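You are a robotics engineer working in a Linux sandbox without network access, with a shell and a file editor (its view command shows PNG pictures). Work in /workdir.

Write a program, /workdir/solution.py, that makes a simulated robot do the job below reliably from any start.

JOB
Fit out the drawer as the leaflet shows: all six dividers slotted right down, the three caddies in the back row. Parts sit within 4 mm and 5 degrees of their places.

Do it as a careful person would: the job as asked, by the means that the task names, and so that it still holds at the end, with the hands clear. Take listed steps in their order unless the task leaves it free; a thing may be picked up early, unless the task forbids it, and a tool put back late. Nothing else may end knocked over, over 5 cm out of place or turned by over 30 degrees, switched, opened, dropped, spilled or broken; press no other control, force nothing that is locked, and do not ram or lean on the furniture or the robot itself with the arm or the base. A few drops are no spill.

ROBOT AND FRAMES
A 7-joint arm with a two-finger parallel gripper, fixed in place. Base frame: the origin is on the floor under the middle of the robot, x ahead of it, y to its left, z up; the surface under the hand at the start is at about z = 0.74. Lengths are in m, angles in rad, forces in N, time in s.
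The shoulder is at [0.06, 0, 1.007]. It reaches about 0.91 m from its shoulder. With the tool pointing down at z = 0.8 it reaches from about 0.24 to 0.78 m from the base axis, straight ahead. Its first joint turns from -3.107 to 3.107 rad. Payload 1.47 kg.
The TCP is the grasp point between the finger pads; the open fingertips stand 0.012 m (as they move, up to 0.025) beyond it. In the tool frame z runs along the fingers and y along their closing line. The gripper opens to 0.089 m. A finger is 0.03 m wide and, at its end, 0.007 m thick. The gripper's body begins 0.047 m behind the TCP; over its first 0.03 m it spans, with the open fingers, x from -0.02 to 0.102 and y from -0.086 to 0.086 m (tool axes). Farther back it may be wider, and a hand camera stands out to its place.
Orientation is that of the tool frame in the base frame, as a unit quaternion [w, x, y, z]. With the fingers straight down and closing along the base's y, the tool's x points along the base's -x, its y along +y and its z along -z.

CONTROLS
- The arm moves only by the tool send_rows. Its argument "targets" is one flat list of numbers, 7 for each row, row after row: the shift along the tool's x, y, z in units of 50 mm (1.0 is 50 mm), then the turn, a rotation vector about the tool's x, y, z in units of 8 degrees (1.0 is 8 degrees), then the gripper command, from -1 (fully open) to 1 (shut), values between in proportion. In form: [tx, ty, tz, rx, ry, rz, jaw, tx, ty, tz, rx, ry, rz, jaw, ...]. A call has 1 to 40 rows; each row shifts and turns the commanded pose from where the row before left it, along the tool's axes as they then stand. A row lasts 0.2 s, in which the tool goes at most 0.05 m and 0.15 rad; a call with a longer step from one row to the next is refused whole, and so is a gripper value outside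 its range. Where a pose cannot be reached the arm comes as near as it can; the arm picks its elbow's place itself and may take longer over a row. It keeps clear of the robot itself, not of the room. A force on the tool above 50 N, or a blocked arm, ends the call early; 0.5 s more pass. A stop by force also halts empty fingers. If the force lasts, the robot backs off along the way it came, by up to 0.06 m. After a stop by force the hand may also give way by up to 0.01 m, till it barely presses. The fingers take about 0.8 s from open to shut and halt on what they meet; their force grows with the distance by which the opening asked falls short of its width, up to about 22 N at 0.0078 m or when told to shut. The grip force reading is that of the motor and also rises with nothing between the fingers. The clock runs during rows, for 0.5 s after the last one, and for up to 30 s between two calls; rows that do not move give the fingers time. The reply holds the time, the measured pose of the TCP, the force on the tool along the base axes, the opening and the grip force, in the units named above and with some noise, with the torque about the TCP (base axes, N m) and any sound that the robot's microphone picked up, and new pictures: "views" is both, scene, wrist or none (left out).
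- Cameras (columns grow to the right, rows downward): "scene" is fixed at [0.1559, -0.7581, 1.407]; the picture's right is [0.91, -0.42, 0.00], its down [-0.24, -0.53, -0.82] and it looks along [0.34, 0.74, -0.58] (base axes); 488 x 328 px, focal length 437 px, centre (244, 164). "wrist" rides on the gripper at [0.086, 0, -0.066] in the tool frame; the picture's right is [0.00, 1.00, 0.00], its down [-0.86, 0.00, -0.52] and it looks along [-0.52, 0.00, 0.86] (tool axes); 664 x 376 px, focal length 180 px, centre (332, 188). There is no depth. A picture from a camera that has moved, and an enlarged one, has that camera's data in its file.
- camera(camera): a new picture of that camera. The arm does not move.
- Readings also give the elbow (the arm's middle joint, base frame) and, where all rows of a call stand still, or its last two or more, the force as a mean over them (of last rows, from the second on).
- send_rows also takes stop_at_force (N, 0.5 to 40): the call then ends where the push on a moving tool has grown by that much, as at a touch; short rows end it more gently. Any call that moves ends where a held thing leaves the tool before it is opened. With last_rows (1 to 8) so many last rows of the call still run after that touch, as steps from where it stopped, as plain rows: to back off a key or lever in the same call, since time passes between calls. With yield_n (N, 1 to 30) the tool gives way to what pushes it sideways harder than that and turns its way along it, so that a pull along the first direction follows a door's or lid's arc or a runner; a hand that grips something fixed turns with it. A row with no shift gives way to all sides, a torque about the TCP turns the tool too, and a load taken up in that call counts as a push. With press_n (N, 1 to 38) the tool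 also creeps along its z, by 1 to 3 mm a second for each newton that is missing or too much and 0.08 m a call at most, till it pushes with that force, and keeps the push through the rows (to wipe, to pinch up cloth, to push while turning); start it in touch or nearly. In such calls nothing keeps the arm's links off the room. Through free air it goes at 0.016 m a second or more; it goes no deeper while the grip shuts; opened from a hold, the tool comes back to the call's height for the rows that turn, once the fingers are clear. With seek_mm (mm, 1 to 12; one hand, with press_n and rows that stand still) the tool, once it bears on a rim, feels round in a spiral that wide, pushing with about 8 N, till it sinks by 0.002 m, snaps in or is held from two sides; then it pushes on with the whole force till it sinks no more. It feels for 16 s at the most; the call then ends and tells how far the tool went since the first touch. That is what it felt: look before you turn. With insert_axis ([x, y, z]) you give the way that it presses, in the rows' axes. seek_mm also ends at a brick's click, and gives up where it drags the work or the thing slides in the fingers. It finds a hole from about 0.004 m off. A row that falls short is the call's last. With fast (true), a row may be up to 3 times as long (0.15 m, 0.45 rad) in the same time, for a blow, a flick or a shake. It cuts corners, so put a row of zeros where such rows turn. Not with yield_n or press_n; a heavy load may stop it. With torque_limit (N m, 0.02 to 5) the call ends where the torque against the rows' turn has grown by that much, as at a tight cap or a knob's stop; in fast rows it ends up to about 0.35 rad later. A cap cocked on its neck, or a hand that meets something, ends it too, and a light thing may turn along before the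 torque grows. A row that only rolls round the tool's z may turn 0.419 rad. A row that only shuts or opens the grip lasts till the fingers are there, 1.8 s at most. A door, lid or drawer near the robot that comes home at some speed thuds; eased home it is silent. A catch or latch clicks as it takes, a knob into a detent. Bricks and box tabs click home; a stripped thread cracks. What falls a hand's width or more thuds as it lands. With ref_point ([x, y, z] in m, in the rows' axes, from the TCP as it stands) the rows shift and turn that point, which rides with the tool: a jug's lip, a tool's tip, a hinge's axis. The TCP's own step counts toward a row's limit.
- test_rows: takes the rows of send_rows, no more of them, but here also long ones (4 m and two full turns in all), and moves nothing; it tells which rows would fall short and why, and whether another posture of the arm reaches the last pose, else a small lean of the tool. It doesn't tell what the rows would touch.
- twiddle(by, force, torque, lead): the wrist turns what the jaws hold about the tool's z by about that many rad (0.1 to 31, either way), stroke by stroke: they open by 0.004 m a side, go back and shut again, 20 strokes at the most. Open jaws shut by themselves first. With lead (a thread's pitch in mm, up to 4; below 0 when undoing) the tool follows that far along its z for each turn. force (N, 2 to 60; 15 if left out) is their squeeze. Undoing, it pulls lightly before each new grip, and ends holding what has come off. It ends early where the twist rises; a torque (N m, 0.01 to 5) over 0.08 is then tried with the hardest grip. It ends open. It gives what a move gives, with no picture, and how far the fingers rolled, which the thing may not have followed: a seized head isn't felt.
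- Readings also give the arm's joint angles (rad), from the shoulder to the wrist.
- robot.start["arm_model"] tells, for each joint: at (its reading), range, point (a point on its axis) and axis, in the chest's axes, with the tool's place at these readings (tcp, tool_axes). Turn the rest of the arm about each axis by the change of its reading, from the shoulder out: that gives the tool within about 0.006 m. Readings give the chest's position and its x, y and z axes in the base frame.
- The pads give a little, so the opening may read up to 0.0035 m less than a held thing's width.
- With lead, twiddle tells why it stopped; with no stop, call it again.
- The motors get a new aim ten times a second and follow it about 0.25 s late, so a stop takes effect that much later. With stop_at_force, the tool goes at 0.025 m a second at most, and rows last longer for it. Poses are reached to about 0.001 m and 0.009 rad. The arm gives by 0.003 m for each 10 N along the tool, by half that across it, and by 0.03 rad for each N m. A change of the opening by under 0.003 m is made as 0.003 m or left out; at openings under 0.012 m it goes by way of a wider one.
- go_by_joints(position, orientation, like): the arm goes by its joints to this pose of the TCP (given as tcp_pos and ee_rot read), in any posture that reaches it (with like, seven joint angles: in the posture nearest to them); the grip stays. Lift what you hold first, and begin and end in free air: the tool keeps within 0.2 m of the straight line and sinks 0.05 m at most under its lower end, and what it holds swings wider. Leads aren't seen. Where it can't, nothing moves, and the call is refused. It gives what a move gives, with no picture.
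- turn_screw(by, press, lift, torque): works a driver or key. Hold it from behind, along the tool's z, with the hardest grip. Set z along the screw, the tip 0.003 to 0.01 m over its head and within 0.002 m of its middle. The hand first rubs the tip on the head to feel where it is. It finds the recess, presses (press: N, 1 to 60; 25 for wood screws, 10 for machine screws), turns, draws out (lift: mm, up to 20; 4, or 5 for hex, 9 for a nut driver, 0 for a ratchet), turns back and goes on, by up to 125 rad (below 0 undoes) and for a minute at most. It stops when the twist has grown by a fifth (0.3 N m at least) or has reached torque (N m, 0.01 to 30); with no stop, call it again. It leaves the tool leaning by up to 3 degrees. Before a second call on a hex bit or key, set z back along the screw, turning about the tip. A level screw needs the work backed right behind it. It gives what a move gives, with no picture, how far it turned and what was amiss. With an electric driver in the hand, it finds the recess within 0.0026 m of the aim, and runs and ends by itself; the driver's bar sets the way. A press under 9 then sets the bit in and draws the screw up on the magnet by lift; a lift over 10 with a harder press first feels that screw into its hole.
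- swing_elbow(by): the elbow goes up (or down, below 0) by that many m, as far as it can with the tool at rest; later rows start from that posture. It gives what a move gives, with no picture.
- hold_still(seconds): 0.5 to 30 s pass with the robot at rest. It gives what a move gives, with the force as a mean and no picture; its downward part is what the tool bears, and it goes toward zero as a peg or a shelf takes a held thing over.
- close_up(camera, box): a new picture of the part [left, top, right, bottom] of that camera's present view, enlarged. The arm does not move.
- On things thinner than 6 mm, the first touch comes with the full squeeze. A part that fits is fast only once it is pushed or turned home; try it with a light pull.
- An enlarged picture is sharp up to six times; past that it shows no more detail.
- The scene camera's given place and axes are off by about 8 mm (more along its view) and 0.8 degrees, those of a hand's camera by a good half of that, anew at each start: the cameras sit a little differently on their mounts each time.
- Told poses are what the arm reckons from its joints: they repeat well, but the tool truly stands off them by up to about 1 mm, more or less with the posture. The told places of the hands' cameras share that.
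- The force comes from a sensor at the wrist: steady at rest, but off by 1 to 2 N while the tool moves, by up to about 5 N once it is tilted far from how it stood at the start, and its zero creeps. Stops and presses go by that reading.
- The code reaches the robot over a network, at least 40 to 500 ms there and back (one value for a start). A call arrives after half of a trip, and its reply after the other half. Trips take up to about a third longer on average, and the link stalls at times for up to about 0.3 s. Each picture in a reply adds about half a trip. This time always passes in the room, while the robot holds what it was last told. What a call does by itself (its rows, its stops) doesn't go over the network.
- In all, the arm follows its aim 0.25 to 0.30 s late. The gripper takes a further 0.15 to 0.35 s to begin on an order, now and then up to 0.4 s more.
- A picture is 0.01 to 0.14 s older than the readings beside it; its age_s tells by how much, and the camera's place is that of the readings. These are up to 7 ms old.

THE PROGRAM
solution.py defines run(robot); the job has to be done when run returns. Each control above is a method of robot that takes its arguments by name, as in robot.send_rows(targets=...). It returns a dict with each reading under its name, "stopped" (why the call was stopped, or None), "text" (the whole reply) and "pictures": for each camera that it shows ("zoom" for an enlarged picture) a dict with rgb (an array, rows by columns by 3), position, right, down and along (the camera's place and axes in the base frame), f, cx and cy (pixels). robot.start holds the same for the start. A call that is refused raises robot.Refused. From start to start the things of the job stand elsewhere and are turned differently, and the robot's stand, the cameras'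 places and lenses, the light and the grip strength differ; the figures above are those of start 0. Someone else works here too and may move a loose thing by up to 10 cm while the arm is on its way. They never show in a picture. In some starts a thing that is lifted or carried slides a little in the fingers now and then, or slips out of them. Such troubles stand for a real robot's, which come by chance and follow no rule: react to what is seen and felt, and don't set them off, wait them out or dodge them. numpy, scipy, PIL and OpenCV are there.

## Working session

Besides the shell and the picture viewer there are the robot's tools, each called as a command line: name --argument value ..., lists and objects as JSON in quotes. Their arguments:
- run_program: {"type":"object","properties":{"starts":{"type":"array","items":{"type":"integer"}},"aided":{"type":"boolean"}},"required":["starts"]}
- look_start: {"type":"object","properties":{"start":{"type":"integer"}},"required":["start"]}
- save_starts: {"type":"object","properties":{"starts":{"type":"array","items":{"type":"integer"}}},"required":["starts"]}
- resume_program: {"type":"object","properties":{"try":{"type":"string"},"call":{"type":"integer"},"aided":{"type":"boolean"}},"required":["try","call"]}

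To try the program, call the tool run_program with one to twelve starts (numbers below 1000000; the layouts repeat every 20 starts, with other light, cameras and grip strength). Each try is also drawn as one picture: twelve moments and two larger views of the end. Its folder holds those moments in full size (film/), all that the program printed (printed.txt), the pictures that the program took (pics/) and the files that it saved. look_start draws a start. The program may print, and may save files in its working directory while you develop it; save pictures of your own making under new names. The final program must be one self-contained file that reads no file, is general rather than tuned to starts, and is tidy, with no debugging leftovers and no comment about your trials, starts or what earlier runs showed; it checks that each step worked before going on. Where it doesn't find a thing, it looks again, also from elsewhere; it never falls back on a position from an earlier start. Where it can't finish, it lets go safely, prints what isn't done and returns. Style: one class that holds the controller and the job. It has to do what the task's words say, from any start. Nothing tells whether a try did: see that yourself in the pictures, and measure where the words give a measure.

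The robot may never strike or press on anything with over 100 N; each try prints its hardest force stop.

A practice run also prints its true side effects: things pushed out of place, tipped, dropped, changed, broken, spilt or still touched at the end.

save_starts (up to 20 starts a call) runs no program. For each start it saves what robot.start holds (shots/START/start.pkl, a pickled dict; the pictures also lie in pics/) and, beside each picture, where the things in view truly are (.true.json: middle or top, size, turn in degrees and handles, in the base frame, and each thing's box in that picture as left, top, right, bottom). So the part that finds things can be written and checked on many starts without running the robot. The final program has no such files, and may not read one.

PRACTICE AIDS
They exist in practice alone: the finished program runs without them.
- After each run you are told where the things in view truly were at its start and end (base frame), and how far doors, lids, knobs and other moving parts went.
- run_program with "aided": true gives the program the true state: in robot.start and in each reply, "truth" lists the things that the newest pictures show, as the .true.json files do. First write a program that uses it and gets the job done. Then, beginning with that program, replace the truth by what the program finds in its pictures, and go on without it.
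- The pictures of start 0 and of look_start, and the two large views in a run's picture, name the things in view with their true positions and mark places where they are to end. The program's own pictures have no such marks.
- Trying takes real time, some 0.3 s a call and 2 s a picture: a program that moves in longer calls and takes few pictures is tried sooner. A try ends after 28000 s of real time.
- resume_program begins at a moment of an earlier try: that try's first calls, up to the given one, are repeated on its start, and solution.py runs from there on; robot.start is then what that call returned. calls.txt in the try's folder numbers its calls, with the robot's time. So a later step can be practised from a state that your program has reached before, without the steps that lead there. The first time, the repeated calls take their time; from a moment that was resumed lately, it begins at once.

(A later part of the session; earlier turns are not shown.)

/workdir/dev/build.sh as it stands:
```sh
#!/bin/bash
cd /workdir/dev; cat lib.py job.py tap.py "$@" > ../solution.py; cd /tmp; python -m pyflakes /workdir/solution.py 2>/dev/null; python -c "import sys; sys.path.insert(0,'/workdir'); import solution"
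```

```bash
cd /workdir; sed -n 1,400p dev/job.py
```

```text
# ---------------------------------------------------------------- the job

CAMERA_IN_TOOL = pose((0.0863, 0, -0.066)) @ pose(turn=(0, -0.5439, 0)) @ pose(turn=(0, 0, np.pi / 2))
PICTURE = np.array([664, 376])
ROW_UNITS = np.array([50 * MM] * 3 + [8 * DEG] * 3)
ROW_RESOLUTION = np.array([0.1 * MM] * 3 + [0.01 * DEG] * 3)
OPEN = 0.018
RELEASE = 0.012
CARRY = 0.11
REACH = 0.63
MAX_TILT = 61 * DEG
ATTEMPTS = 14
WOOD = np.array([-0.28, -0.28])
CALIBRATION_POSES = [(0, 0, 0.25, 0, 0), (0, 0.18, 0.22, 0, 15), (0, 0, 0.22, 70, 10), (-0.03, 0, 0.18, 0, 35),
                     (0, 0, 0.22, -70, 10), (0, -0.18, 0.22, 0, 15)]
WORK_AREA = (0.16, 0.33)
BOARD_ENDS = (-0.311, 0.283)
CLOTH_TOP = 0.045
LOOKOUTS = [(0, 0.235), (0, -0.235), (0, 0.33), (0, -0.33), (0.15, 0), (-0.15, 0)]

# Where a part can be left in between, in the drawer's frame: standing on a wall, or on two crossing dividers.
WALLS = [upright((0.02, 0.144, RIM)), upright((0.02, -0.144, RIM)), upright((0.124, 0, RIM), np.pi / 2),
         upright((-0.124, 0, RIM), np.pi / 2)]
CROSSING = upright((0, COLUMN, FLOOR + HEIGHT))

# Where a divider can lie flat on the drawer and on what is in it by then: x, y, z, yaw and the bed's fall to the back.
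BEDS = {
    LONG.name: [(-0.058, 0.112, 0.0735, 32, 0.063), (0.07, 0.09, RIM, -45, 0)],
    FULL.name: [(-0.005, COLUMN, 0.0722, 0, 0.046), (-0.03, 0, RIM, 90, 0)],
    MIDDLE.name: [(-0.075, 0.033, 0.0715, 32, 0.118), (-0.035, 0, FLOOR + HEIGHT, 50, 0)],
    SHORT.name: [(ROW / 2, COLUMN, FLOOR + HEIGHT, 0, 0)],
}


class Job:
    """The robot's controller and the job. A RuntimeError spoils one attempt; a LookupError ends the job."""

    def __init__(self, robot):
        self.robot = robot
        self.take(robot.start)
        self.aim = self.tool.copy()
        self.jaw = -1.0
        self.fell_short = False
        self.shoulder = np.array(robot.start["chest position"]) + robot.start["arm_model"]["point"][0]
        self.focal = robot.start["pictures"]["wrist"]["f"]
        self.mount = np.eye(4)
        self.board = self.drawer = None
        self.holders = []
        self.parts = [Record(shape=shape, pose=None, lost=True, stand=None, place=None, done=False, tint=WOOD, tried=[], presses=0)
                      for shape, _ in STEPS]
        self.held = None

    # ------------------------------------------------------------ moving

    def take(self, reply):
        w, x, y, z = reply["ee_rot"]
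        self.reply, self.tool = reply, pose(reply["tcp_pos"], Rotation.from_quat([x, y, z, w]).as_rotvec())

    def bearing(self, T):
        return np.arctan2(T[1, 3] - self.shoulder[1], T[0, 3] - self.shoulder[0])

    def wrist_angle(self, T):
        return wrap(heading_of(T) - self.bearing(T))

    def stretch(self, tools):
        """How far the wrist is from the shoulder at each of the tool poses."""
        offset = tools[..., :3, 3] - 0.247 * tools[..., :3, 2] - self.shoulder
        along = (offset * tools[..., :3, 2]).sum(-1)
        return np.hypot(along, np.linalg.norm(np.cross(offset, tools[..., :3, 2]), axis=-1) - 0.076)

    def path(self, goals, step=0.035, turn_step=0.12):
        """Poses through the goals. The tool turns the way that doesn't wind up the wrist."""
        poses = [goals[0]]
        for a, b in zip(goals, goals[1:]):
            turn = self.wrist_angle(b) - self.wrist_angle(a) + wrap(self.bearing(b) - self.bearing(a))
            rest, shift = untwist(inverse(upright((0, 0, 0), turn) @ a) @ b)[3:], b[:3, 3] - a[:3, 3]
            count = int(max(np.linalg.norm(shift) / step, (abs(turn) + np.linalg.norm(rest)) / turn_step)) + 1
            for k in np.arange(1, count + 1) / count:
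                poses.append(upright((0, 0, 0), k * turn) @ a @ pose(turn=k * rest))
                poses[-1][:3, 3] = a[:3, 3] + k * shift
        return poses

    def rows(self, poses):
        """The rows through the poses. Each makes up for the rounding of the one before."""
        now, targets = poses[0], []
        for goal in poses[1:]:
            step = np.round(untwist(inverse(now) @ goal) / ROW_RESOLUTION) * ROW_RESOLUTION
            now, targets = now @ twist(step), targets + (step / ROW_UNITS).tolist() + [self.jaw]
        return targets

    def reachable(self, *goals):
        try:
            reply = self.robot.test_rows(targets=self.rows(self.path([self.aim, *goals], 0.25, 0.5)))
        except self.robot.Refused:
            return False
        trace('    test_rows', reply['text'][:90].replace('\n', ' ')) #dbg
        return "every row is in reach" in reply["text"]

    def move(self, *goals, step=0.035, **options):
        """Goes through the goals; tells whether nothing stopped it."""
        poses = self.path([self.aim, *goals], step)
        for first in range(0, len(poses) - 1, 40):
            leg = poses[first:first + 41]
            self.take(self.robot.send_rows(targets=self.rows(leg), views="none", **options))
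            self.aim = self.tool.copy() if self.reply["stopped"] or "out of reach" in self.reply["text"] else leg[-1]
            if self.reply["stopped"]:
                return False
        return True

    def travel(self, *goals, **options):
        """Goes through free air and makes sure that it got there."""
        arrived = self.move(*goals, **options)
        miss = untwist(inverse(goals[-1]) @ self.tool)
        if not arrived or np.abs(miss[:3]).max() > 4 * MM or np.abs(miss[3:]).max() > 0.04:
            arrived and trace('  short', miss * 1000, np.array(self.reply['joint angles']), [l[40:130] for l in self.reply['text'].split('\n') if 'out of reach' in l]) #dbg
            self.aim, self.fell_short = self.tool.copy(), arrived
            raise RuntimeError(self.reply["stopped"] or "the arm fell short")
        self.aim = self.aim @ twist(0.2 * miss)

    def route(self, start, end, load=None):
        """The way from start to end on which the hand, and a part that it holds, pass over everything."""
        points = hand_points(OPEN)[::7]
        if load:
            points = np.r_[points, apply(load.pose, load.part.shape.edges[:, 0])]
        top = max(heights(thing.shape, thing.pose).max() for thing in self.things(load and load.part))
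        hang = max(T[2, 3] - apply(T, points)[:, 2].min() for T in self.path([start, end], 1.0, 0.2))
        return [raised(T, max(top + (0.03 if load else 0.045) + hang - T[2, 3], 0)) for T in (start, end)] + [end]

    def go_over(self, T):
        self.travel(*self.route(self.aim, T, self.held))

    def go_by_joints(self, T):
        x, y, z, w = Rotation.from_matrix(T[:3, :3]).as_quat()
        like = [float(q) for q in (self.bearing(T), -0.2, 0, 2.0, 0, 1.3, -self.wrist_angle(T))]
        self.take(self.robot.go_by_joints(position=T[:3, 3].tolist(), orientation=[w, x, y, z], like=like))
        self.aim = self.tool.copy()

    def unwind(self):
        """Brings the arm back to its usual posture, high up and near its base, where the hand has room to swing."""
        trace('! unwind', self.reply['time'], np.array(self.reply['joint angles'])) #dbg
        home = upright((0, 0, TABLE_Z + 0.33), self.bearing(self.board)) @ hand_down((0.4, 0, 0), 0, 20 * DEG)
        self.move(raised(self.aim, max(TABLE_Z + 0.25 - self.aim[2, 3], 0)), home)
        self.go_by_joints(home)
        self.fell_short = False

    def grip(self, opening):
        self.jaw = float(1 - 2 * opening / FULL_OPENING)
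        self.take(self.robot.send_rows(targets=[0.0] * 6 + [self.jaw], views="none"))

    # ------------------------------------------------------------ looking

    def view_of(self, picture, on_hand=True):
        axes = np.array([picture[key] for key in ("right", "down", "along")]).T
        told = pose(picture["position"], Rotation.from_matrix(axes).as_rotvec())
        tool = told @ inverse(CAMERA_IN_TOOL)
        return Record(image=cv2.GaussianBlur(picture["rgb"].astype(np.float32), (0, 0), 0.7), told=told, tool=tool,
                      camera=told @ self.mount if on_hand else told, focal=picture["f"],
                      centre=np.array([picture["cx"], picture["cy"]]) - 0.5,
                      bodies=[(hand_boxes(self.reply["opening"]), tool)] * on_hand)

    def look(self, box=None):
        if box is None:
            return self.view_of(self.robot.camera(camera="wrist")["pictures"]["wrist"])
        return self.view_of(self.robot.close_up(camera="wrist", box=[int(b) for b in box])["pictures"]["zoom"])

    def look_at(self, points):
        """An enlarged picture of the part of the view that the points take up."""
        wide = Record(camera=self.tool @ CAMERA_IN_TOOL @ self.mount, focal=self.focal, centre=PICTURE / 2)
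        pixels = np.clip(project(wide, points)[0], 0, PICTURE)
        middle, half = (pixels.max(0) + pixels.min(0)) / 2, (pixels.max(0) - pixels.min(0)) / 2 + 12
        half = PICTURE * np.clip((half / PICTURE).max(), 0.15, 0.5)
        middle = np.clip(middle, half, PICTURE - half)
        return self.look(np.r_[middle - half, middle + half])

    def go_to_see(self, eye, heading):
        """Puts the camera at eye, or as near to it as the reach allows."""
        inward = upright((0, 0, 0), self.bearing(pose(eye)))[:3, 0] * -0.01
        options = [(lean + 4 * k, hand_down(eye + k * inward, heading, lean * DEG) @ pose(-CAMERA_IN_TOOL[:3, 3]))
                   for k in range(25) for lean in range(15, 56, 5)]
        self.go_over(min(options, key=lambda option: option[0] + 1e5 * max(self.stretch(option[1]) - REACH, 0))[1])

    def views_round(self, spot):
        """Three pictures of the spot's surroundings, from different places."""
        frame, views = upright(spot, self.bearing(pose(spot))), []
        for x, y in ((-0.03, 0), (0.04, -0.08), (0.04, 0.08)):
            eye = apply(frame, np.array((x, y, 0.24)))
            self.go_to_see(eye, self.bearing(pose(eye)))
            views.append(self.look_at(apply(frame, np.array([(-0.14, 0, 0), (0.14, 0, 0), (0, -0.2, 0), (0, 0.2, 0)]))))
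        return views

    def things(self, *but):
        """The drawer, the holders on its board and the parts whose places are known."""
        parts = [part for part in self.parts if not part.lost and not any(part is other for other in but)]
        return [Record(shape=DRAWER, pose=self.drawer)] + self.holders + parts

    # ------------------------------------------------------------ finding the drawer and the parts

    def drawer_guesses(self):
        for name, picture in self.robot.start["pictures"].items():
            yield spot_drawer(self.view_of(picture, on_hand=name == "wrist"))
        height = self.robot.start["tcp_pos"][2]
        for bearing in np.array((0, 45, -45, 90, -90)) * DEG:
            self.go_by_joints(upright((0, 0, height), bearing) @ hand_down((0.4, 0, 0), 0, 30 * DEG))
            yield spot_drawer(self.look())

    def find_drawer(self):
        """Finds the drawer, and from six looks at it where the hand's camera truly sits."""
        for guess in self.drawer_guesses():
            if guess.support < 0.6:
                continue
            frame = upright((*guess.pose[:2, 3], TABLE_Z + BOARD), self.bearing(guess.pose))
            views, sightings = [], []
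            for k, (x, y, z, turn, lean) in enumerate(CALIBRATION_POSES):
                T = frame @ hand_down((x, y, z), turn * DEG, lean * DEG)
                if k:
                    self.move(T)
                else:
                    self.go_by_joints(T)
                view = self.look()
                seen = spot_drawer(view)
                if seen.support > 0.65 and np.linalg.norm(seen.pose[:3, 3] - frame[:3, 3]) < 0.08:
                    views.append(view)
                    sightings.append(seen)
                elif not k:
                    break
            if len(views) >= 4:
                mount, drawer, quality = solve_mount(views, sightings)
                trace('cal', len(views), round(quality, 2), untwist(mount) * 1000, untwist(drawer) * 1000) #dbg
                if quality > 0.7:
                    self.mount, self.board, self.drawer = mount, drawer, drawer
                    return
        raise LookupError("the drawer is nowhere to be seen")

    def follow_drawer(self, views, guess=None):
        """Brings the poses of the drawer and of the parts in it up to date; tells whether the views show it.

        The drawer is loose, and the arm's reckoning is off by a different amount in each posture.
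        """
        dividers = [part for part in self.parts if part.shape is not CADDY]
        shape, merged = (DIVIDED, dividers) if all(part.done for part in dividers) else (DRAWER, [])
        bodies = bodies_of(self.things(self.held and self.held.part, *merged)[1:])
        bodies += [(self.held.part.shape.boxes, self.held_pose())] if self.held else []
        offset = inverse(self.board) @ (self.drawer if guess is None else guess)
        guess = self.board @ upright((*offset[:2, 3], 0), yaw_of(offset))
        guess = snap(views, shape, guess, bodies, {0: span(0.006, MM), 1: span(0.006, MM), 2: span(0.004, MM)}, np.eye(4))
        seen = fit(views, shape, guess, bodies, SLIDING)
        if seen.error[:3].max() > 0.6 * MM:
            seen = fit(views, shape, self.drawer, bodies, STILL)
        trace('    drawer', untwist(inverse(self.board) @ seen.pose) * 1000, '%.2f %d' % (seen.support, seen.count), seen.error[:3] * 1000) #dbg
        if seen.support < 0.65 or seen.count < 80:
            return False
        self.drawer = seen.pose
        for part in self.parts:
            if part.done:
                part.pose = self.drawer @ part.place
        return True

    def aim_at_drawer(self):
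        """Checks the grip and sees where the drawer is, both through the same camera at the same moment."""
        views = self.check_grip(), self.look()
        if not self.follow_drawer(views):
            guess = spot_drawer(views[1])
            if not guess.support or not self.follow_drawer(views, guess.pose):
                raise RuntimeError("the drawer can't be made out")

    def lookouts(self):
        return [apply(self.drawer, np.array((x, y, HEIGHT))) for x, y in LOOKOUTS]

    def survey(self):
        """Looks all round the drawer until every part is found."""
        for spot in self.lookouts():
            missing = [part for part in self.parts if part.lost]
            if not missing:
                return
            views = self.views_round(spot)
            found = find_standing(views, spot, [part.shape for part in missing], self.things(), self.drawer[2, 3])
            for seen in found:
                part = next(part for part in missing if part.lost and part.shape is seen.shape)
                part.pose, part.stand, part.lost = seen.pose, seen.pose, False
                part.tint = np.median(tints(views, part.shape, part.pose, bodies_of(found)), axis=0)
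                if part.shape is not CADDY:
                    self.holders.append(Record(shape=holder_shape(part.shape), pose=part.pose))
                trace('found', seen.shape.name, untwist(inverse(self.drawer) @ seen.pose) * 1000, '%.2f' % seen.support, part.tint) #dbg

    def inspect(self, part):
        """Looks at the part from both sides, with the hand turned as it will grip; tells whether the part is there."""
        shape, views, plan, heading = part.shape, [], self.plan(part), yaw_of(part.pose)
        if plan:
            heading = heading_of(part.pose @ plan.grasp)
        elif np.cos(heading - self.bearing(part.pose)) < 0:
            heading += np.pi
        for side in (-1, 1):
            self.go_to_see(apply(upright(middle_of(part), heading), np.array((0.3 * shape.length, side * 0.05, 0.2))), heading)
            views.append(self.look_at(apply(part.pose, shape.points)))
        self.follow_drawer(views)
        others = self.things(part)
        grids = {0: span(0.005, MM), 1: span(0.005, MM), 2: span(0.004, MM)}
        guess = snap(views, shape, part.pose, bodies_of(others), grids, np.eye(4))
        seen = refine(views, shape, guess, others, FREE, flips(shape), doubt=0.8)
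        trace('  joints', np.array(self.reply['joint angles'])) #dbg
        trace('  inspect', untwist(inverse(part.pose) @ seen.pose) * 1000, '%.2f %d' % (seen.support, seen.count), 'at', untwist(inverse(self.drawer) @ seen.pose)[:3] * 1000, 'tilt', round(tilt_of(seen.pose) / DEG)) #dbg
        part.lost = seen.support < 0.65
        if not part.lost:
            part.pose = seen.pose
        return not part.lost

    def search(self, part):
        """Finds a part that fell or was moved: first round where it last was, then all round the drawer."""
        spots = self.lookouts()
        if part.pose is not None:
            last = np.r_[middle_of(part)[:2], self.drawer[2, 3] + HEIGHT / 2]
            spots = [last] + sorted(spots, key=lambda spot: np.linalg.norm(spot - last))
        for spot in spots:
            views = self.views_round(spot)
            self.follow_things(views)
            self.note = (part.shape.name, spot) #dbg
            known = self.things()
            found = [seen for level in (0, FLOOR, -BOARD)
                     for seen in find_standing(views, spot, [part.shape], known, self.drawer[2, 3] + level)]
            found += find_fallen(views, spot, part, known)
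            trace('  search', ['%.2f %d %.2f' % (f.support, f.merit, novelty(views, f)) for f in found][:5]) #dbg
            for seen in sorted(found, key=lambda seen: -novelty(views, seen))[:1]:
                part.pose = seen.pose
                if self.inspect(part):
                    return
        raise LookupError(f"the {part.shape.name} is nowhere to be seen")

    def follow_things(self, views):
        """Brings up to date the poses of the drawer and the loose parts, as far as the views show them."""
        self.follow_drawer(views)
        for part in self.parts:
            if not part.lost and not part.done:
                seen = fit(views, part.shape, part.pose, bodies_of(self.things(part)), NUDGED, (3 * MM, 2 * MM, MM))
                if seen.support > 0.7 and seen.count > len(part.shape.points) / 2:
                    part.pose = seen.pose

    # ------------------------------------------------------------ planning

    def clear(self, tool, opening, things, floor, margin=MM):
        """Whether the hand has room at that pose."""
        points = apply(tool, hand_points(opening))
        return points[:, 2].min() > floor and not inside(points, bodies_of(things), margin).any()

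    def within_reach(self, tools):
        """Whether the arm reaches each of the tool poses and the way to it from above."""
        ways = np.array([tools, backed(tools, BACK), backed(tools, BACK)])
        ways[2, ..., 2, 3] = self.drawer[2, 3] + 0.16
        return self.stretch(ways).max(0) < REACH

    def promising(self, tools, openings, things):
        """A quick first test of many tool poses, by their tilt, their reach and a few of the hand's points."""
        passed = (tools[:, 2, 2] < -np.cos(MAX_TILT)) & self.within_reach(tools)
        for opening, stride in product(np.unique(openings[passed]), (101, 23)):
            group = np.flatnonzero(passed & (openings == opening))
            points = hand_points(opening)[::stride] @ tools[group, :3, :3].transpose(0, 2, 1) + tools[group, None, :3, 3]
            hits = inside(points.reshape(-1, 3), bodies_of(things), MM).reshape(points.shape[:2])
            passed[group] = ~(hits | (points[..., 2] < TABLE_Z)).any(1)
        return passed

    def fingertips_at(self, point, yaw):
        """The tool poses within reach that put the shut fingertips at the point, square to the yaw, best first."""
        tools = [backed(hand_down(point, yaw + k * np.pi / 2, lean * DEG), FINGERTIP) for lean in (0, 15, 30, 45) for k in range(4)]
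        tools.sort(key=lambda T: T[2, 2] + 0.02 * self.wrist_angle(T) ** 2)
        return filter(self.within_reach, tools)

    def plan(self, part):
        """For a part that stands: the tool's pose on it and which way round it is to go in. None if there is no way."""
        shape, place, options, floor = part.shape, part.place, [], self.drawer[2, 3]
        if tilt_of(part.pose) > 15 * DEG:
            return None
        turns = [np.eye(4)] + [HALF_TURN] * (not shape.cut_end)
        for lean, side, along, turn in product((0, 10, 20, 30, 40, 45), turns, (0, 0.021, 0.03)[:1 + 2 * (shape is MIDDLE)], turns):
            grasp = side @ hand_down((along, 0, shape.height - shape.grip_depth), 0, lean * DEG)
            tools = part.pose @ grasp, self.drawer @ place @ turn @ grasp
            stretch = max(self.stretch(raised(T, height)) for T in tools for height in (0, CARRY))
            cost = lean + 1000 * along + 5000 * max(stretch - REACH, 0) + 3 * sum(self.wrist_angle(T) ** 2 for T in tools)
            options.append((cost, grasp, place @ turn, tools))
        for cost, grasp, goal, (take, put) in sorted(options, key=lambda option: option[0]):
            if self.clear(take, OPEN, self.things(), floor) and self.clear(put, OPEN, self.things(part), floor):
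                sys._getframe(1).f_code.co_name == 'do_step' and trace('  plan', shape.name, round(cost), untwist(grasp)[:3] * 1000, 'lean', round(np.arccos(-grasp[2, 2]) / DEG)) #dbg
                return Record(grasp=grasp, goal=goal)
        return None

    def resting_places(self, part):
        """Where a fallen part may be left: upright if possible, else lying ready to be turned again."""
        shape, places = part.shape, []
        if shape is CADDY:
            spots = [other.stand for other in self.parts if other.shape is CADDY and other.stand is not None]
            spots = [spot @ upright((0, 0, 0), k * np.pi / 2) for spot in spots + [self.drawer @ CROSSING] for k in range(4)]
            sides = [pose(turn=(0, turn, 0)) @ pose((0, 0, -shape.rim / 2)) for turn in (-np.pi / 2, np.pi / 2)]
            options = product(spots, [np.eye(4)] + sides, (0,))
        else:
            flat, turns = pose(turn=(-np.pi / 2, 0, 0)) @ pose((0, 0, -HEIGHT / 2)), (np.eye(4), HALF_TURN)
            options = [(self.drawer @ wall, turn, 0) for wall in WALLS for turn in turns]
            beds = [self.drawer @ pose((x, s * y, z), (0, fall, 0)) @ upright((0, 0, 0), s * yaw * DEG) @ turn
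                    for x, y, z, yaw, fall in BEDS[shape.name] for s in (1, -1) for turn in turns]
            options += product(beds, flat @ turns, (0, 35 * DEG))
        for spot, way, slope in options:
```

```bash
cd /workdir; sed -n 400,780p dev/job.py; cat dev/tap.py; cat dev/drop3.py
```

```text
        for spot, way, slope in options:
            ends, begins = (spot @ raised(T, -heights(shape, T).min()) for T in (way, pose(turn=(-slope, 0, 0)) @ way))
            is_free = not inside(apply(raised(ends, 2 * MM), shape.skin), bodies_of(self.things(part)), MM).any()
            if is_free and apart(shape, ends, part.pose) > 0.02:
                places.append(Record(shape=shape, pose=begins, settled=ends, is_upright=tilt_of(ends) < 0.1))
        return places

    def has_way(self, tool, opening, width, part):
        """Whether a tilted hand can come to that pose, shut to the width and leave, keeping off cloths and the leaflet."""
        body = apply(inverse(self.drawer) @ tool, hand_points(opening)[hand_points(opening)[:, 2] < -0.047])
        if (body[:, 2] < np.maximum(0.03, 2 * (body[:, 0] - 0.18))).any():
            return False
        floor, others = min(self.board[2, 3], heights(part.shape, part.pose).min()), self.things(part)
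        ways = [backed(tool, d) for d in (0, 0.015, 0.03, BACK)] + [raised(backed(tool, BACK), h) for h in (0.02, 0.05)]
        return (all(self.clear(T, opening, others + [part], floor) for T in ways)
                and all(self.clear(tool, round(gap, 3), others, floor) for gap in np.arange(width, opening, 0.015))
                and all(self.clear(raised(tool, h), opening, others, floor) for h in (0.01, 0.025, 0.05)))

    def in_cloth(self, tools):
        """For each tool pose, how deep the fingertips dip into the room beyond the board's ends, where the shirts lie."""
        _, y, z, _ = (inverse(self.board) @ tools @ (0, 0, FINGERTIP, 1)).T
        return np.where((y < BOARD_ENDS[0] + 0.015) | (y > BOARD_ENDS[1] - 0.015), np.maximum(CLOTH_TOP - z, 0), 0)

    @contextmanager
    def supposing(self, part, T):
        """Lets plans be made as if the part stood at T."""
        actual, part.pose = part.pose, T
        yield
        part.pose = actual

    def rescues(self, part, last=False):
        """Holds on a part that lies awkwardly, each with a place to leave it; the best come first.

        Places from which the job can go on are preferred. The last rescue of a series keeps clear of the shirts and
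        leaves the part upright.
        """
        holds, others, options = holds_on(part.shape.pinches), self.things(part), []
        takes = part.pose @ np.array([hold.approach for hold in holds])
        kept = np.flatnonzero(self.promising(takes, np.array([hold.opening for hold in holds]), others + [part]))
        if not len(kept):
            return
        holds, takes = [holds[k] for k in kept], takes[kept]
        grasps, costs, widths = (np.array([getattr(hold, key) for hold in holds]) for key in ("grasp", "cost", "width"))
        costs += [30 * np.sum([resembles(take, before) for before in part.tried]) for take in takes]
        rests = [rest for rest in self.resting_places(part) if rest.is_upright or not last]
        for n, rest in enumerate(rests):
            puts = rest.pose @ grasps
            tilts = np.arccos(np.clip(-np.array([takes, puts])[..., 2, 2], -1, 1))
            dips = self.in_cloth(takes) + self.in_cloth(puts)
            totals = costs + 100 * tilt_of(rest.pose) + 25 * (tilts ** 2).sum(0) + 4000 * dips
            passed = self.promising(puts, widths + RELEASE, others) & (last * dips == 0)
            options += [(totals[k], k, n) for k in np.flatnonzero(passed)]

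        @lru_cache(None)
        def can_take(k):
            return self.has_way(takes[k], holds[k].opening, widths[k], part)

        @lru_cache(None)
        def leads_on(n):
            with self.supposing(part, rests[n].settled):
                return bool(self.plan(part) if rests[n].is_upright else next(self.rescues(part, True), None))

        for wanted, (cost, k, n) in product((True,) if last else (True, False), sorted(options)):
            if can_take(k) and leads_on(n) == wanted:
                with self.supposing(part, rests[n].pose):
                    can_put = self.has_way(part.pose @ grasps[k], widths[k] + RELEASE, widths[k], part)
                if can_put:
                    self.cost = cost + 1000 * (not wanted) #dbg
                    yield holds[k], rests[n]

    def plan_rescue(self, part):
        """The best of the rescues that the arm can follow, or None."""
        for hold, rest in islice(self.rescues(part), 60):
            take, put, load = part.pose @ hold.approach, rest.pose @ hold.grasp, Record(part=part, pose=inverse(hold.grasp))
            if self.reachable(*self.route(self.aim, backed(take, BACK)), take, *self.route(take, put, load)):
                trace('  rescue cost', round(self.cost), 'rest tilt', round(tilt_of(rest.pose) / DEG), untwist(inverse(self.drawer) @ rest.pose)[:3] * 1000, 'w', round(hold.width * 1000), 'open', hold.opening, 'tilts', [round(180 - tilt_of(T) / DEG) for T in (take, put)], 'tcp', hold.grasp[:3, 3] * 1000, 'z', hold.grasp[:3, 2]) #dbg
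                return hold, rest
        return None

    def pusher(self, part, shift):
        """The tool pose from which the shut fingers can push the part by the shift, or None."""
        frame = upright(middle_of(part), np.arctan2(shift[1], shift[0]))
        rear = apply(inverse(frame) @ part.pose, part.shape.points)[:, 0].min() - 0.02
        low, others, options = heights(part.shape, part.pose).min(), self.things(part), []
        for aside, height in product(span(0.024, 0.002), (0.003, 0.009, 0.015, 0.022, 0.03, 0.04)):
            point = np.r_[apply(frame, np.array((rear, aside, 0)))[:2], low + height]
            for tool in self.fingertips_at(point, yaw_of(frame)):
                points = apply(pose(0.015 * unit(shift)) @ tool, hand_points(0))
                touch = apply(inverse(frame), points[inside(points, bodies_of([part]), -1.7 * MM)])
                if len(touch) > 1:
                    cost = np.hypot(touch[:, 1].mean(), touch[:, 2].mean() + 0.01) + 0.05 * tool[2, 2]
                    options.append((cost + 0.003 * self.wrist_angle(tool) ** 2 - 0.002 * np.log(len(touch)), tool))
        for margin, (_, tool) in product((2.5 * MM, MM), sorted(options, key=lambda option: option[0])):
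            ways = [pose(k * shift + 0.005 * unit(shift)) @ tool for k in np.linspace(0, 1, 9)]
            if (not any(resembles(tool, before) for before in part.tried) and self.has_way(tool, 0, 0, part)
                    and all(self.clear(T, 0, others, low, margin) and self.stretch(T) < REACH for T in ways)):
                return tool
        return None

    def plan_shove(self, part):
        """For a part that the fingers can't get round: the shortest push to where they can, or None."""
        ways = [sign * self.board[:3, axis] for axis in (0, 1) for sign in (1, -1)]
        points, others = apply(part.pose, part.shape.points), bodies_of(self.things(part))
        blocked = inside(points, others, -1.5 * MM).sum()
        for distance in np.arange(0.01, 0.22, 0.02):
            ways = [way for way in ways if inside(points + distance * way, others, -1.5 * MM).sum() <= blocked]
            for way in ways:
                with self.supposing(part, pose(distance * way) @ part.pose):
                    is_safe = (np.abs(apply(inverse(self.board), middle_of(part))[:2]) < WORK_AREA).all()
                    helps = is_safe and (self.plan(part) or next(self.rescues(part), None))
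                if helps and (tool := self.pusher(part, (distance + 0.015) * way)) is not None:
                    trace('  shove', self.board[:3, :3].T @ way, round(distance, 2), 'tip', apply(inverse(self.drawer) @ tool, np.array((0, 0, FINGERTIP))) * 1000, 'y', self.board[:3, :3].T @ tool[:3, 1], 'lean', round(180 - tilt_of(tool) / DEG)) #dbg
                    return Record(tool=tool, shift=(distance + 0.02) * way)
        return None

    # ------------------------------------------------------------ handling

    def take_hold(self, part, grasp, width, opening, *way):
        """Goes down the way gently and shuts the fingers on the part."""
        self.grip(opening)
        self.go_over(way[0])
        if not self.move(*way[1:], stop_at_force=6):
            self.travel(way[-2], step=0.01)
            raise RuntimeError(f"the fingers met something on their way to the {part.shape.name}")
        self.held = Record(part=part, origin=part.pose, rest=None, pose=inverse(grasp), width=width, unloaded=self.reply["force"][2])
        self.grip(0)
        if self.reply["opening"] < 0.003:
            raise RuntimeError(f"the fingers didn't shut on the {part.shape.name}")

    def pick_up(self, part, grasp):
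        self.take_hold(part, grasp, THICK, OPEN, part.pose @ raised(grasp, BACK), part.pose @ grasp)
        self.held.pose = between_pads(inverse(self.tool) @ part.pose)
        view = self.look(self.grip_box())
        self.held.pose = settle_in_hand(view, part.shape, self.held.pose)
        self.held.seen = see_in_hand(view, part.shape, self.held.pose).pose
        self.lift(*((0.006, 0.025, 0.06) if self.is_slotted(part) else (0.02,)))
        self.travel(raised(self.aim, max(self.drawer[2, 3] + CARRY - heights(part.shape, self.held_pose()).min(), 0)))
        self.check_grip()

    def lift(self, *stages):
        """Lifts the held part by stages. If weight or width tell that more than the part comes along, puts it back."""
        start, held = self.aim, self.held
        for height in stages:
            if not self.move(raised(start, height), step=0.008):
                raise RuntimeError(self.reply["stopped"])
            trace('    lift', self.reply['opening'], round(held.unloaded - self.reply['force'][2], 1)) #dbg
            is_heavy = held.unloaded - self.reply["force"][2] > 5
            is_amiss = height == stages[-1] and abs(self.reply["opening"] - held.width) > 0.7 * MM + 0.05 * held.width
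            if is_heavy or is_amiss:
                self.move(start, step=0.005, **({} if is_heavy else {"stop_at_force": 6}))
                held.part.presses = 0
                self.let_go(self.held_pose())
                raise RuntimeError(f"the {held.part.shape.name} didn't come up freely")

    def press_home(self, part):
        """Presses on the higher end of a part that has stuck in its place; that also frees a wedged divider."""
        shape, part.presses = part.shape, part.presses + 1
        end = 0 if shape is CADDY else np.copysign(0.35 * shape.length, part.pose[2, 0])
        top = apply(part.pose, np.array((end, 0, shape.height)))
        tool = next(self.fingertips_at(top, yaw_of(part.pose)), None)
        if tool is None:
            raise RuntimeError(f"the {shape.name} is out of reach")
        self.grip(0)
        self.go_over(raised(tool, 0.015))
        self.move(raised(tool, self.drawer[2, 3] + FLOOR + shape.height - top[2] - 0.004), step=0.003, stop_at_force=15)
        self.travel(raised(tool, 0.03))

    def rescue(self, part, hold, rest):
        """Lifts a part that lies awkwardly, to be put down at rest."""
        take = part.pose @ hold.approach
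        part.tried.append(take)
        self.take_hold(part, hold.grasp, hold.width, hold.opening, raised(backed(take, BACK), 0.02), backed(take, BACK), take)
        trace('    shut', self.reply['opening'], self.reply['force']) #dbg
        self.lift(0.015, 0.04)
        self.held.rest = rest
        self.look() #dbg

    def shove(self, part, plan):
        """Pushes a part along with the shut fingers, as far as planned or till it meets something."""
        part.tried.append(plan.tool)
        self.grip(0)
        self.go_over(raised(backed(plan.tool, BACK), 0.02))
        if self.move(backed(plan.tool, BACK), plan.tool, stop_at_force=5):
            self.move(pose(plan.shift) @ plan.tool, step=0.004, stop_at_force=5)
            part.pose, part.lost = pose((self.tool - plan.tool)[:3, 3] * (1, 1, 0)) @ part.pose, True
            self.move(pose(-0.004 * unit(plan.shift)) @ self.aim)
        self.travel(backed(self.aim, BACK), step=0.015)

    def held_pose(self):
        return self.tool @ self.held.pose

    def grip_box(self):
        return (166, 0, 498, 188) if self.held.part.shape.length > 0.15 else (133, 30, 531, 255)

    def check_grip(self):
        """Makes sure that the part still sits in the fingers as it did."""
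        shape = self.held.part.shape
        if self.reply["opening"] < 0.003:
            raise RuntimeError(f"the {shape.name} slipped out")
        view = self.look(self.grip_box())
        seen = see_in_hand(view, shape, self.held.seen)
        top = np.array([(x, 0, shape.height) for x in (0, min(shape.length / 2, 0.1) * np.sign(seen.pose[0, 0]))])
        slide = np.linalg.norm(apply(seen.pose, top) - apply(self.held.seen, top), axis=1).max()
        trace('    grip %.1f %.2f' % (slide * 1000, seen.support), self.true_held()) #dbg
        if slide > 0.0032 or seen.support < 0.65:
            raise RuntimeError(f"the {shape.name} slid in the fingers")
        return view

    def true_held(self): #dbg
        L = [apply(inverse(self.held_pose()), np.array(t['centre'])) * 1000 for t in self.robot.truth or [] if t['name'].endswith(self.held.part.shape.name)] #dbg
        return min(L, key=np.linalg.norm) if L else '' #dbg

    def insert(self, goal):
        """Lowers the held part into its place, wiggling it till it finds the opening.

        A divider goes in one end first and feels for the bottom of that end's groove.
        """
        shape = self.held.part.shape
        half, deep, wiggle = shape.length / 2, RIM - FLOOR, np.arange(1, 11) / 10
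        tilt, lead = (0, 0) if shape is CADDY else (0.031, 0.0017)
        swings = (0.0006 + 0.006 * half) * np.array([1, -1] * 4 + [1, 0])

        def at(depth, along, tilt=0.0, aside=0.0, yaw=0.0):
            end = pose((along - half, aside, deep - depth), (0, -tilt, yaw))
            return self.drawer @ goal @ end @ pose((half, 0, 0)) @ inverse(self.held.pose)

        def offset(x):
            return apply(inverse(self.drawer @ goal) @ self.held_pose(), np.array((x, 0, 0))) - (x, 0, 0)

        def feel(*goals, force=6):
            return self.move(*goals, step=0.0007, stop_at_force=force)

        for along in np.array((0, -1.3, 1.3)) * MM * np.copysign(1, goal[0, 0]):
            for height in (CARRY - RIM, 0.008):
                self.travel(at(-height, along + lead, tilt))
                self.aim_at_drawer()
            self.travel(at(-0.003, along + lead, tilt))
            self.report(goal, 'above') #dbg
            if shape is CADDY:
                feel(*[at(0.009 * t - 0.002, along + 0.0008 * np.cos(25 * t), aside=0.0008 * np.sin(25 * t)) for t in np.linspace(0, 1, 25)])
            else:
                feel(*[at(0.007 * t - 0.003, along + lead, tilt, aside=swing) for t, swing in zip(wiggle, swings)])
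                self.report(goal, 'first') #dbg
                feel(at(0.004, along + lead, tilt))
                self.move(at(0.004, along - 0.0022, tilt), step=0.0004, stop_at_force=2.5)
                along = offset(-half)[0] + 0.6 * MM
                self.report(goal, 'pushed') #dbg
                feel(*[at(0.004, along, tilt * (1 - t), yaw=swing / shape.length) for t, swing in zip(wiggle, swings)])
            self.report(goal, 'wiggled') #dbg
            if feel(at(0.01, along), force=8):
                self.report(goal, 'entered') #dbg
                self.check_grip()
                self.move(at(deep + 0.003, along), step=0.005, stop_at_force=10)
                self.report(goal, 'down') #dbg
                return self.let_go(self.held_pose())
            self.report(goal, 'failed') #dbg
            trace('! entry failed', shape.name, self.reply['time'], round(offset(0)[2] * 1000)) #dbg
            self.lift(0.025)
            self.check_grip()
        raise RuntimeError(f"the {shape.name} doesn't go in")

    def report(self, goal, tag): #dbg
        half = self.held.part.shape.length / 2 #dbg
        P = inverse(self.drawer @ goal) @ self.held_pose(); R = (self.drawer @ goal)[:3, :3] #dbg
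        ends = apply(P, np.array([(-half, 0, 0), (half, 0, 0)])) - [(-half, 0, 0), (half, 0, 0)] #dbg
        trace('    %-8s' % tag, 'A', ends[0] * 1000, 'B', ends[1] * 1000, 'F', np.array(self.reply['force']) @ R, 'T', np.array(self.reply['wrist_torque']) @ R) #dbg

    def state(self): #dbg
        return dict(note=getattr(self, 'note', None), held=self.held and (self.held.part.shape.name, self.held.pose), parts=[(p.shape.name, None if p.lost else p.pose) for p in self.parts], tool=self.tool) #dbg

    def let_go(self, where):
        self.grip(min(self.reply["opening"] + RELEASE, FULL_OPENING))
        self.held.part.pose, self.held = where, None
        self.travel(backed(self.aim, BACK), step=0.015)

    def parking_place(self):
        """Where to stand a part that has slid in the fingers: where it came from, or else on a wall of the drawer."""
        held, now = self.held, self.held_pose()
        if apart(held.part.shape, raised(held.origin, now[2, 3] - held.origin[2, 3]), now) < 0.02:
            return held.origin
        spots = [rest.pose for rest in self.resting_places(held.part) if rest.is_upright] + [held.origin] * (held.part.shape is CADDY)
        return min(spots, default=held.origin,
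                   key=lambda T: apart(held.part.shape, T, now) + 50 * max(self.stretch(T @ inverse(held.pose)) - REACH, 0))

    def put_down(self):
        """Leaves the hand empty."""
        if self.held and self.reply["opening"] < 0.003:
            self.held.part.pose, self.held.part.lost, self.held = self.held_pose(), True, None
        if self.held:
            rest, self.held.rest = self.held.rest, None
            spot = rest.pose if rest else self.parking_place()
            tool = spot @ inverse(self.held.pose)
            self.go_over(raised(tool, BACK))
            self.move(raised(tool, -0.012), step=0.005, stop_at_force=8)
            trace('    set down', untwist(inverse(spot) @ self.held_pose())[:3] * 1000, self.reply['opening'], self.reply['force']) #dbg
            self.let_go(rest.settled if rest else spot)
        if abs(self.reply["opening"] - OPEN) > 0.004:
            self.grip(OPEN)

    # ------------------------------------------------------------ the steps

    def is_within(self, part, limits):
        """Whether no corner of the part is farther from its place than the limits, along, across and up."""
        corners = part.shape.edges[:, 0]
        gaps = [np.abs(apply(inverse(self.drawer @ part.place @ twin) @ part.pose, corners) - corners).max(0)
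                for twin in [np.eye(4)] + [HALF_TURN] * (not part.shape.cut_end)]
        limits[2] < 0.01 and trace('  home?', min(gaps, key=np.max) * 1000) #dbg
        return any((gap < limits).all() for gap in gaps)

    def is_home(self, part):
        """Whether the part is down in its place. The grooves hide a divider's ends, and also keep them right."""
        return self.is_within(part, (0.006, 0.0035, 0.0025))

    def is_slotted(self, part):
        """Whether the part is in its place, though perhaps not down."""
        return self.is_within(part, (0.01, 0.005, 0.052))

    def do_step(self, shape, place):
        """Puts the nearest spare part of that shape in its place, and sees that it is there."""
        part = min((part for part in self.parts if part.shape is shape and not part.done),
                   key=lambda part: np.inf if part.pose is None else np.linalg.norm(middle_of(part) - (self.drawer @ place)[:3, 3]))
        part.place = place
        reason = "it keeps slipping"
        for _ in range(ATTEMPTS):
            try:
                if self.fell_short:
                    self.unwind()
                self.put_down()
                if abs(self.reply["joint angles"][4]) > np.pi / 2:
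                    self.unwind()
                if part.lost or not self.inspect(part):
                    self.search(part)
                if self.is_home(part):
                    part.done, part.pose = True, self.drawer @ place
                    return
                if self.is_slotted(part) and part.presses < 3:
                    trace('! press', shape.name, self.reply['time']) #dbg
                    self.press_home(part)
                elif plan := self.plan(part):
                    part.presses = 0
                    self.pick_up(part, plan.grasp)
                    self.insert(plan.goal)
                elif plan := self.plan_rescue(part):
                    self.rescue(part, *plan)
                elif plan := self.plan_shove(part):
                    self.shove(part, plan)
                else:
                    raise LookupError(f"the fingers can't get at the {shape.name}")
            except (RuntimeError, self.robot.Refused) as trouble:
                reason = trouble
                trace('! trouble', self.reply['time'], shape.name, str(trouble)[:80]) #dbg
        raise LookupError(f"the {shape.name} could not be put in: {reason}")

    def withdraw(self):
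        """Leaves what the hand holds on something firm and lifts the hand clear."""
        with suppress(RuntimeError, self.robot.Refused):
            self.put_down()
        with suppress(RuntimeError, self.robot.Refused):
            if self.held:
                self.move(raised(self.aim, -0.2), stop_at_force=5)
                self.let_go(self.held_pose())
            self.move(raised(self.aim, max(TABLE_Z + 0.2 - self.aim[2, 3], 0)))

    def run(self):
        done = 0
        try:
            self.find_drawer()
            self.grip(OPEN)
            with suppress(RuntimeError):
                self.survey()
            for shape, place in STEPS:
                self.do_step(shape, place)
                done += 1
            print("All six dividers and three caddies are in their places.")
        except (LookupError, self.robot.Refused) as trouble:
            self.withdraw()
            print(f"Stopped: {trouble}. Not put in: {', '.join(shape.name for shape, _ in STEPS[done:])}.")


# ---- development wrapper
import inspect, pickle, sys, time, traceback
np.set_printoptions(precision=2, suppress=True, linewidth=200)
TRACE = open('trace.txt', 'w')


def trace(*a):
    print(*a, file=TRACE, flush=True)
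    if str(a[0]).startswith('!') and str(a[-1]) != 'dropped': print(*a)


class Tap:
    def __init__(s, robot):
        s.robot, s.start, s.Refused, s.log, s.job, s.calls = robot, robot.start, robot.Refused, [], None, 0
        s.truth = None

    def __getattr__(s, name):
        def call(**k):
            r = getattr(s.robot, name)(**k)
            s.calls += 1
            if r.get('pictures'): s.truth = r.get('truth')
            j = s.job
            tag = '/'.join([f.function for f in inspect.stack(0)[1:8] if f.function not in ('call', 'run', '<module>', 'look', '<listcomp>', '<genexpr>')][::-1])
            if r.get('stopped') or 'heard' in r['text']:
                trace('   stop', s.calls, r.get('time'), tag, r.get('stopped', '') and r['stopped'][:60], [l for l in r['text'].split('\n') if 'heard' in l])
            for cam, p in (r.get('pictures') or {}).items():
                extra = getattr(j, 'state', lambda: {})()
                e = dict(p, tag=tag, cam=cam, call=s.calls, time=r.get('time'), opening=j.reply['opening'], mount=j.mount, drawer=getattr(j, 'drawer', None), truth=r.get('truth'), **extra)
                e['jpg'] = cv2.imencode('.png', e.pop('rgb'))[1]
                s.log.append(e)
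            return r
        return call


def MAIN(job):
    job.run()


def run(robot):
    tap = Tap(robot)
    tap.job = Job(tap)
    t0 = time.process_time()
    try:
        MAIN(tap.job)
    except Exception:
        trace('! CRASH', traceback.format_exc()[-900:])
    finally:
        pickle.dump(tap.log, open('log.pkl', 'wb'))
        trace('! end: calls', tap.calls, 'pics', len(tap.log), 'time', tap.job.reply.get('time'), 'cpu', int(time.process_time() - t0))


def MAIN(job):
    rng = np.random.default_rng(int(job.robot.start['pictures']['scene']['rgb'].sum()) + SEED)
    plain, dropped = job.insert, []

    def insert(goal):
        part = job.held.part
        if any(p is part for p in dropped) or rng.random() > P_DROP:
            dropped.append(part)
            return plain(goal)
        dropped.append(part)
        end = job.drawer @ goal @ pose((0, 0, CARRY - FLOOR)) @ inverse(job.held.pose)
        poses = job.path([job.aim, end])
        u = rng.random()
        n = 0 if u < 0.15 else min(int(rng.integers(1, 4)), len(poses) - 1) if u < 0.85 else int(rng.integers(0, len(poses)))
        poses = (poses + [end, end])[:n + 3]
        jaw = float(1 - 2 * 0.012 / FULL_OPENING)
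        rows = [np.r_[untwist(inverse(a) @ b) / ([0.05] * 3 + [8 * DEG] * 3), jaw if i >= n - 1 else 1.0] for i, (a, b) in enumerate(zip(poses, poses[1:]))]
        job.take(job.robot.send_rows(targets=np.ravel(rows).tolist(), views="none")); job.aim = job.tool.copy()
        job.grip(0)
        trace('!DROP', part.shape.name[:6], job.robot.calls)
        raise RuntimeError('dropped')
    job.insert = insert
    job.run()


P_DROP = 0.6
SEED = 0
```

```bash
cd /workdir; cat dev/ev.sh dev/pics.py dev/t19.py dev/state.py; ls runs/039_start1; dev/ev.sh 039_start1 | tail -20
```

```text
#!/bin/bash
# events only
grep "DROP\|search\|rescue\|shove\|trouble\|shut\|lift\|set down\|short \[\|unwind\|press\|stop .*\(take_hold\|travel\|shove\)\|inspect.*tilt [1-9][0-9]" /workdir/runs/$1/trace.txt | grep -v "lift 0.006[01]* [01]\.\|dropped" | sed 's/inspect \[[^]]*\]/inspect/; s/  */ /g' | cut -c1-150 | sed -n "${2:-1},${3:-60}p"
"""pics.py run sel... : tile pictures by index (negative from end) or by call range a:b"""
from data import *
ims=[]
for arg in sys.argv[1:]:
    if not (arg[0].isdigit() and '_' in arg):
        if ':' in arg:
            a,b=map(int,arg.split(':')); es=[e for e in L if a<=e['call']<=b]
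        else: es=[L[int(arg)]]
        for e in es:
            im=cv2.imdecode(e['jpg'],1).copy(); cv2.putText(im,'%s c%d %s'%(run[-7:],e['call'],e['tag'][-28:]),(4,14),0,0.45,(255,255,0),1); ims.append(im)
    else:
        run=arg; L=pickle.load(open(f'/workdir/runs/{arg}/log.pkl','rb'))
save('a',tile(ims,3 if len(ims)!=4 else 2))
"""t19.py RUN[:call] ... offline planner on the last state of runs"""
import sys, time, numpy as np, os
os.chdir('/tmp'); sys.path.insert(0,'/workdir'); sys.path.insert(0,'/workdir/dev')
import solution as S, state
S.trace=lambda *a: print('     ',*a)
exec(state.RESTORE,S.__dict__)
def make(arg):
    run,*c=arg.split(':'); s=state.state(run,*map(int,c))
    j=S.Job.__new__(S.Job); todo=S.restore(j,s); j.aim=j.tool=np.array(s['tool']); j.reachable=lambda *g: True
    sh,place=todo[0]
    part=max((p for p in j.parts if p.shape is sh and not p.done),key=lambda p:S.apart(sh,p.pose,p.stand)+p.lost); part.place=place
    if part.lost:
        cache=f'/workdir/dev/cache_{arg}.npy'
        if not os.path.exists(cache):
            import data
            L=[e for e in data.load(run) if e['call']<=s['call']]; V=[data.view(e) for e in L if 'views_round' in e['tag']][-3:]; spot=L[-1]['note'][1]; known=j.things()
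            found=[f for lv in (0,S.FLOOR,-S.BOARD) for f in S.find_standing(V,spot,[sh],known,j.drawer[2,3]+lv)]+S.find_fallen(V,spot,part,known)
            T=max(found,key=lambda f:S.novelty(V,f)).pose
            np.save(cache,S.refine([data.view(e) for e in L[-2:]],sh,T,known,S.FREE,S.flips(sh),doubt=.8).pose)
        part.pose=np.load(cache); part.lost=False
    return j,part
def describe(j,part):
    L=S.inverse(j.drawer)@part.pose
    print(part.shape.name,'mid',np.round(S.apply(S.inverse(j.drawer),S.middle_of(part))*1000),'x',L[:3,0],'z',L[:3,2],'r %.2f'%np.hypot(*part.pose[:2,3]))
def solve(j,part):
    describe(j,part)
    for n in range(5):
        t=time.time()
        if j.plan(part): print('      OK'); return True
        if r:=j.plan_rescue(part): part.pose=r[1].settled
        elif hasattr(j,'plan_shove') and (r:=j.plan_shove(part)): part.pose=S.pose(r.shift-0.015*S.unit(r.shift))@part.pose
        else: print('      NO WAY %.1fs'%(time.time()-t)); return False
        print('      %.1fs'%(time.time()-t))
if __name__=='__main__':
    for a in sys.argv[1:]: print(a,end=' '); solve(*make(a))
"""state.py: job state from a log; used offline and to build a resuming solution (state.py RUN [call])"""
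import sys, pickle, re, base64, numpy as np, os, subprocess
def state(run, call=10**9):
    L=[e for e in pickle.load(open(f'/workdir/runs/{run}/log.pkl','rb')) if e['call']<=call and e.get('drawer') is not None]
    e=L[-1]; n=len(e['parts'])
    first=lambda k:next((x['parts'][k][1] for x in L if x['parts'][k][1] is not None),None)
    last=lambda k:next((x['parts'][k][1] for x in L[::-1] if x['parts'][k][1] is not None),None)
    tints={}
    for l in open(f'/workdir/runs/{run}/trace.txt'):
        m=re.match(r'found (.*?) \[.*\[(.*)\]',l)
        if m: tints[m[1]]=[float(v) for v in m[2].split()]
    s=dict(mount=e['mount'].tolist(),drawer=e['drawer'].tolist(),board=L[0]['drawer'].tolist(),call=e['call'],tool=e['tool'].tolist(),
      parts=[dict(name=e['parts'][k][0],lost=e['parts'][k][1] is None,pose=last(k).tolist(),stand=first(k).tolist(),tint=tints.get(e['parts'][k][0],[-.28,-.28])) for k in range(n)])
    st=pickle.load(open(f'/workdir/shots/0/start.pkl','rb'))
    s['focal']=next((x['f'] for x in L if x['cam']=='wrist'),180)
    return s
RESTORE='''

def restore(j, s):
    j.mount, j.drawer, j.board = (np.array(s[k]) for k in ('mount', 'drawer', 'board'))
    j.shoulder, j.focal, j.held, j.holders, j.parts = np.array([0.06, 0, 1.007]), s['focal'], None, [], []
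    for (shape, _), p in zip(STEPS, s['parts']):
        part = Record(shape=shape, pose=np.array(p['pose']), lost=p['lost'], stand=np.array(p['stand']), place=None, done=False, tint=np.array(p['tint']), tried=[], presses=0)
        j.parts.append(part)
        if shape is not CADDY: j.holders.append(Record(shape=holder_shape(shape), pose=part.stand))
    todo = []
    for shape, place in STEPS:
        for part in j.parts:
            if part.shape is shape and not part.done and not todo and np.linalg.norm(part.pose[:3, 3] - (j.drawer @ place)[:3, 3]) < 0.005:
                part.done, part.place = True, place
                break
        else: todo.append((shape, place))
    return todo
'''
if __name__=='__main__':
    s=state(sys.argv[1],*map(int,sys.argv[2:3])); n=int(sys.argv[3]) if len(sys.argv)>3 else 1
    open('/tmp/resume.py','w').write(RESTORE+f'''
STATE={s!r}
def _init(self, robot):
    self.robot = robot; self.take(robot.hold_still(seconds=0.5)); self.aim = self.tool.copy(); self.jaw = float(1 - 2 * OPEN / FULL_OPENING)
    self.fell_short = False; self.todo = restore(self, STATE)
Job.__init__ = _init
def MAIN(job):
    try:
        for shape, place in job.todo[:{n}]: job.do_step(shape, place)
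        print('STEP DONE')
    except LookupError as e: print('Stopped', e)
''')
    subprocess.run(['/workdir/dev/build.sh','/tmp/resume.py']); print('resume at call',s['call'])
calls.txt
film
film.png
log.pkl
pics
printed.txt
solution.py
trace.txt
 shut 0.0191 [-1.5, -2.2, 13.9]
 lift 0.012 -7.9
 set down [ 0.77 -0.12 4.18] 0.006 [0.6, -0.2, 1.1]
! trouble 436.0 full-width divider the full-width divider slid in the fingers
 set down [ 0.28 0.55 -0.29] 0.006 [0.6, -0.2, 1.4]
!DROP short 347
 search ['0.92 227 0.50', '0.91 222 0.50', '0.91 224 0.50', '0.92 227 0.50', '0.91 224 0.50']
 inspect 0.99 155 at [ 42.47 -201.47 13.57] tilt 77
 shove [ 0. 1. -0.] 0.03 tip [ 46.6 -276.93 24.21] y [-1. -0. 0.] lean 0
 stop 362 664.6 MAIN/do_step/shove/move stopped in row 4: the force on the tool changed by as much a []
 search ['0.87 177 0.41', '0.87 177 0.41', '0.87 177 0.41', '0.88 182 0.42', '0.87 177 0.41']
 inspect 0.97 146 at [ 42.02 -201.63 15.16] tilt 80
 shove [ 0. 1. -0.] 0.05 tip [ 45.75 -277.74 26.9 ] y [-1. -0. 0.] lean 30
 stop 379 700.6 MAIN/do_step/shove/move stopped in row 4: the force on the tool changed by as much a []
 search ['0.86 170 0.40', '0.86 167 0.40', '0.87 172 0.40', '0.87 172 0.40', '0.86 167 0.40']
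 inspect 0.99 168 at [ 42.08 -201.43 15.15] tilt 82
 shove [ 1. 0. -0.] 0.11 tip [ -27. -227.1 20.94] y [-0. -1. 0.] lean 0
 stop 396 736.7 MAIN/do_step/shove/move stopped in row 4: the force on the tool changed by as much a []
 search ['0.80 141 0.43', '0.81 143 0.43', '0.80 141 0.43', '0.80 141 0.43', '0.80 141 0.43']
 inspect 0.92 165 at [ 42.57 -201.71 17.34] tilt 91
```

```bash
cd /workdir/dev; python pics.py 039_start1 -1 -2 039_start4 -1 -2; ./ev.sh 039_start4 | tail -8; ./build.sh; python t19.py 039_start1 039_start4
```

```text
 search ['0.77 131 0.28', '0.77 131 0.28', '0.77 127 0.28', '0.77 127 0.27', '0.76 125 0.27']
!DROP short 315
 search ['0.85 182 0.46', '0.85 182 0.46', '0.85 179 0.46', '0.85 182 0.46', '0.85 180 0.46']
 inspect 0.99 147 at [ 40.55 -201.56 14.71] tilt 78
 shove [ 1. -0. 0.] 0.11 tip [ -28.19 -220.98 20.19] y [-0. -1. 0.] lean 0
 stop 330 630.0 MAIN/do_step/shove/move stopped in row 4: the force on the tool changed by as much a []
 search ['0.80 140 0.39', '0.81 142 0.39', '0.81 142 0.39', '0.80 140 0.39', '0.81 142 0.39']
 inspect 0.82 141 at [ 42.79 -201.38 16.79] tilt 90
039_start1 short divider mid [  43. -230.   17.] x [1.   0.01 0.01] z [ 0.01 -1.   -0.01] r 0.67
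        shove [ 1.  0. -0.] 0.11 tip [ -26.15 -217.69   16.2 ] y [-0. -1.  0.] lean 0
      5.2s
        rescue cost 181 rest tilt 90 [ 29. -75.  65.] w 56 open 0.064 tilts [15, 15] tcp [13.64 19.26 28.  ] z [ 0.26 -0.97  0.  ]
      0.9s
        rescue cost 64 rest tilt 0 [ 20. 144.  66.] w 6 open 0.031 tilts [45, 0] tcp [ 0.   0.  65.5] z [ 0.  0. -1.]
      0.2s
      OK
039_start4 short divider mid [  43. -229.   17.] x [ 1. -0.  0.] z [-0. -1. -0.] r 0.64
        shove [ 1. -0.  0.] 0.11 tip [ -26.08 -215.34   16.77] y [-0. -1.  0.] lean 0
      2.5s
        rescue cost 181 rest tilt 90 [ 29. -75.  65.] w 56 open 0.064 tilts [15, 15] tcp [13.64 19.26 28.  ] z [ 0.26 -0.97  0.  ]
      1.0s
        rescue cost 64 rest tilt 0 [ 20. 144.  66.] w 6 open 0.031 tilts [45, 0] tcp [ 0.   0.  65.5] z [ 0.  0. -1.]
      0.2s
      OK
```

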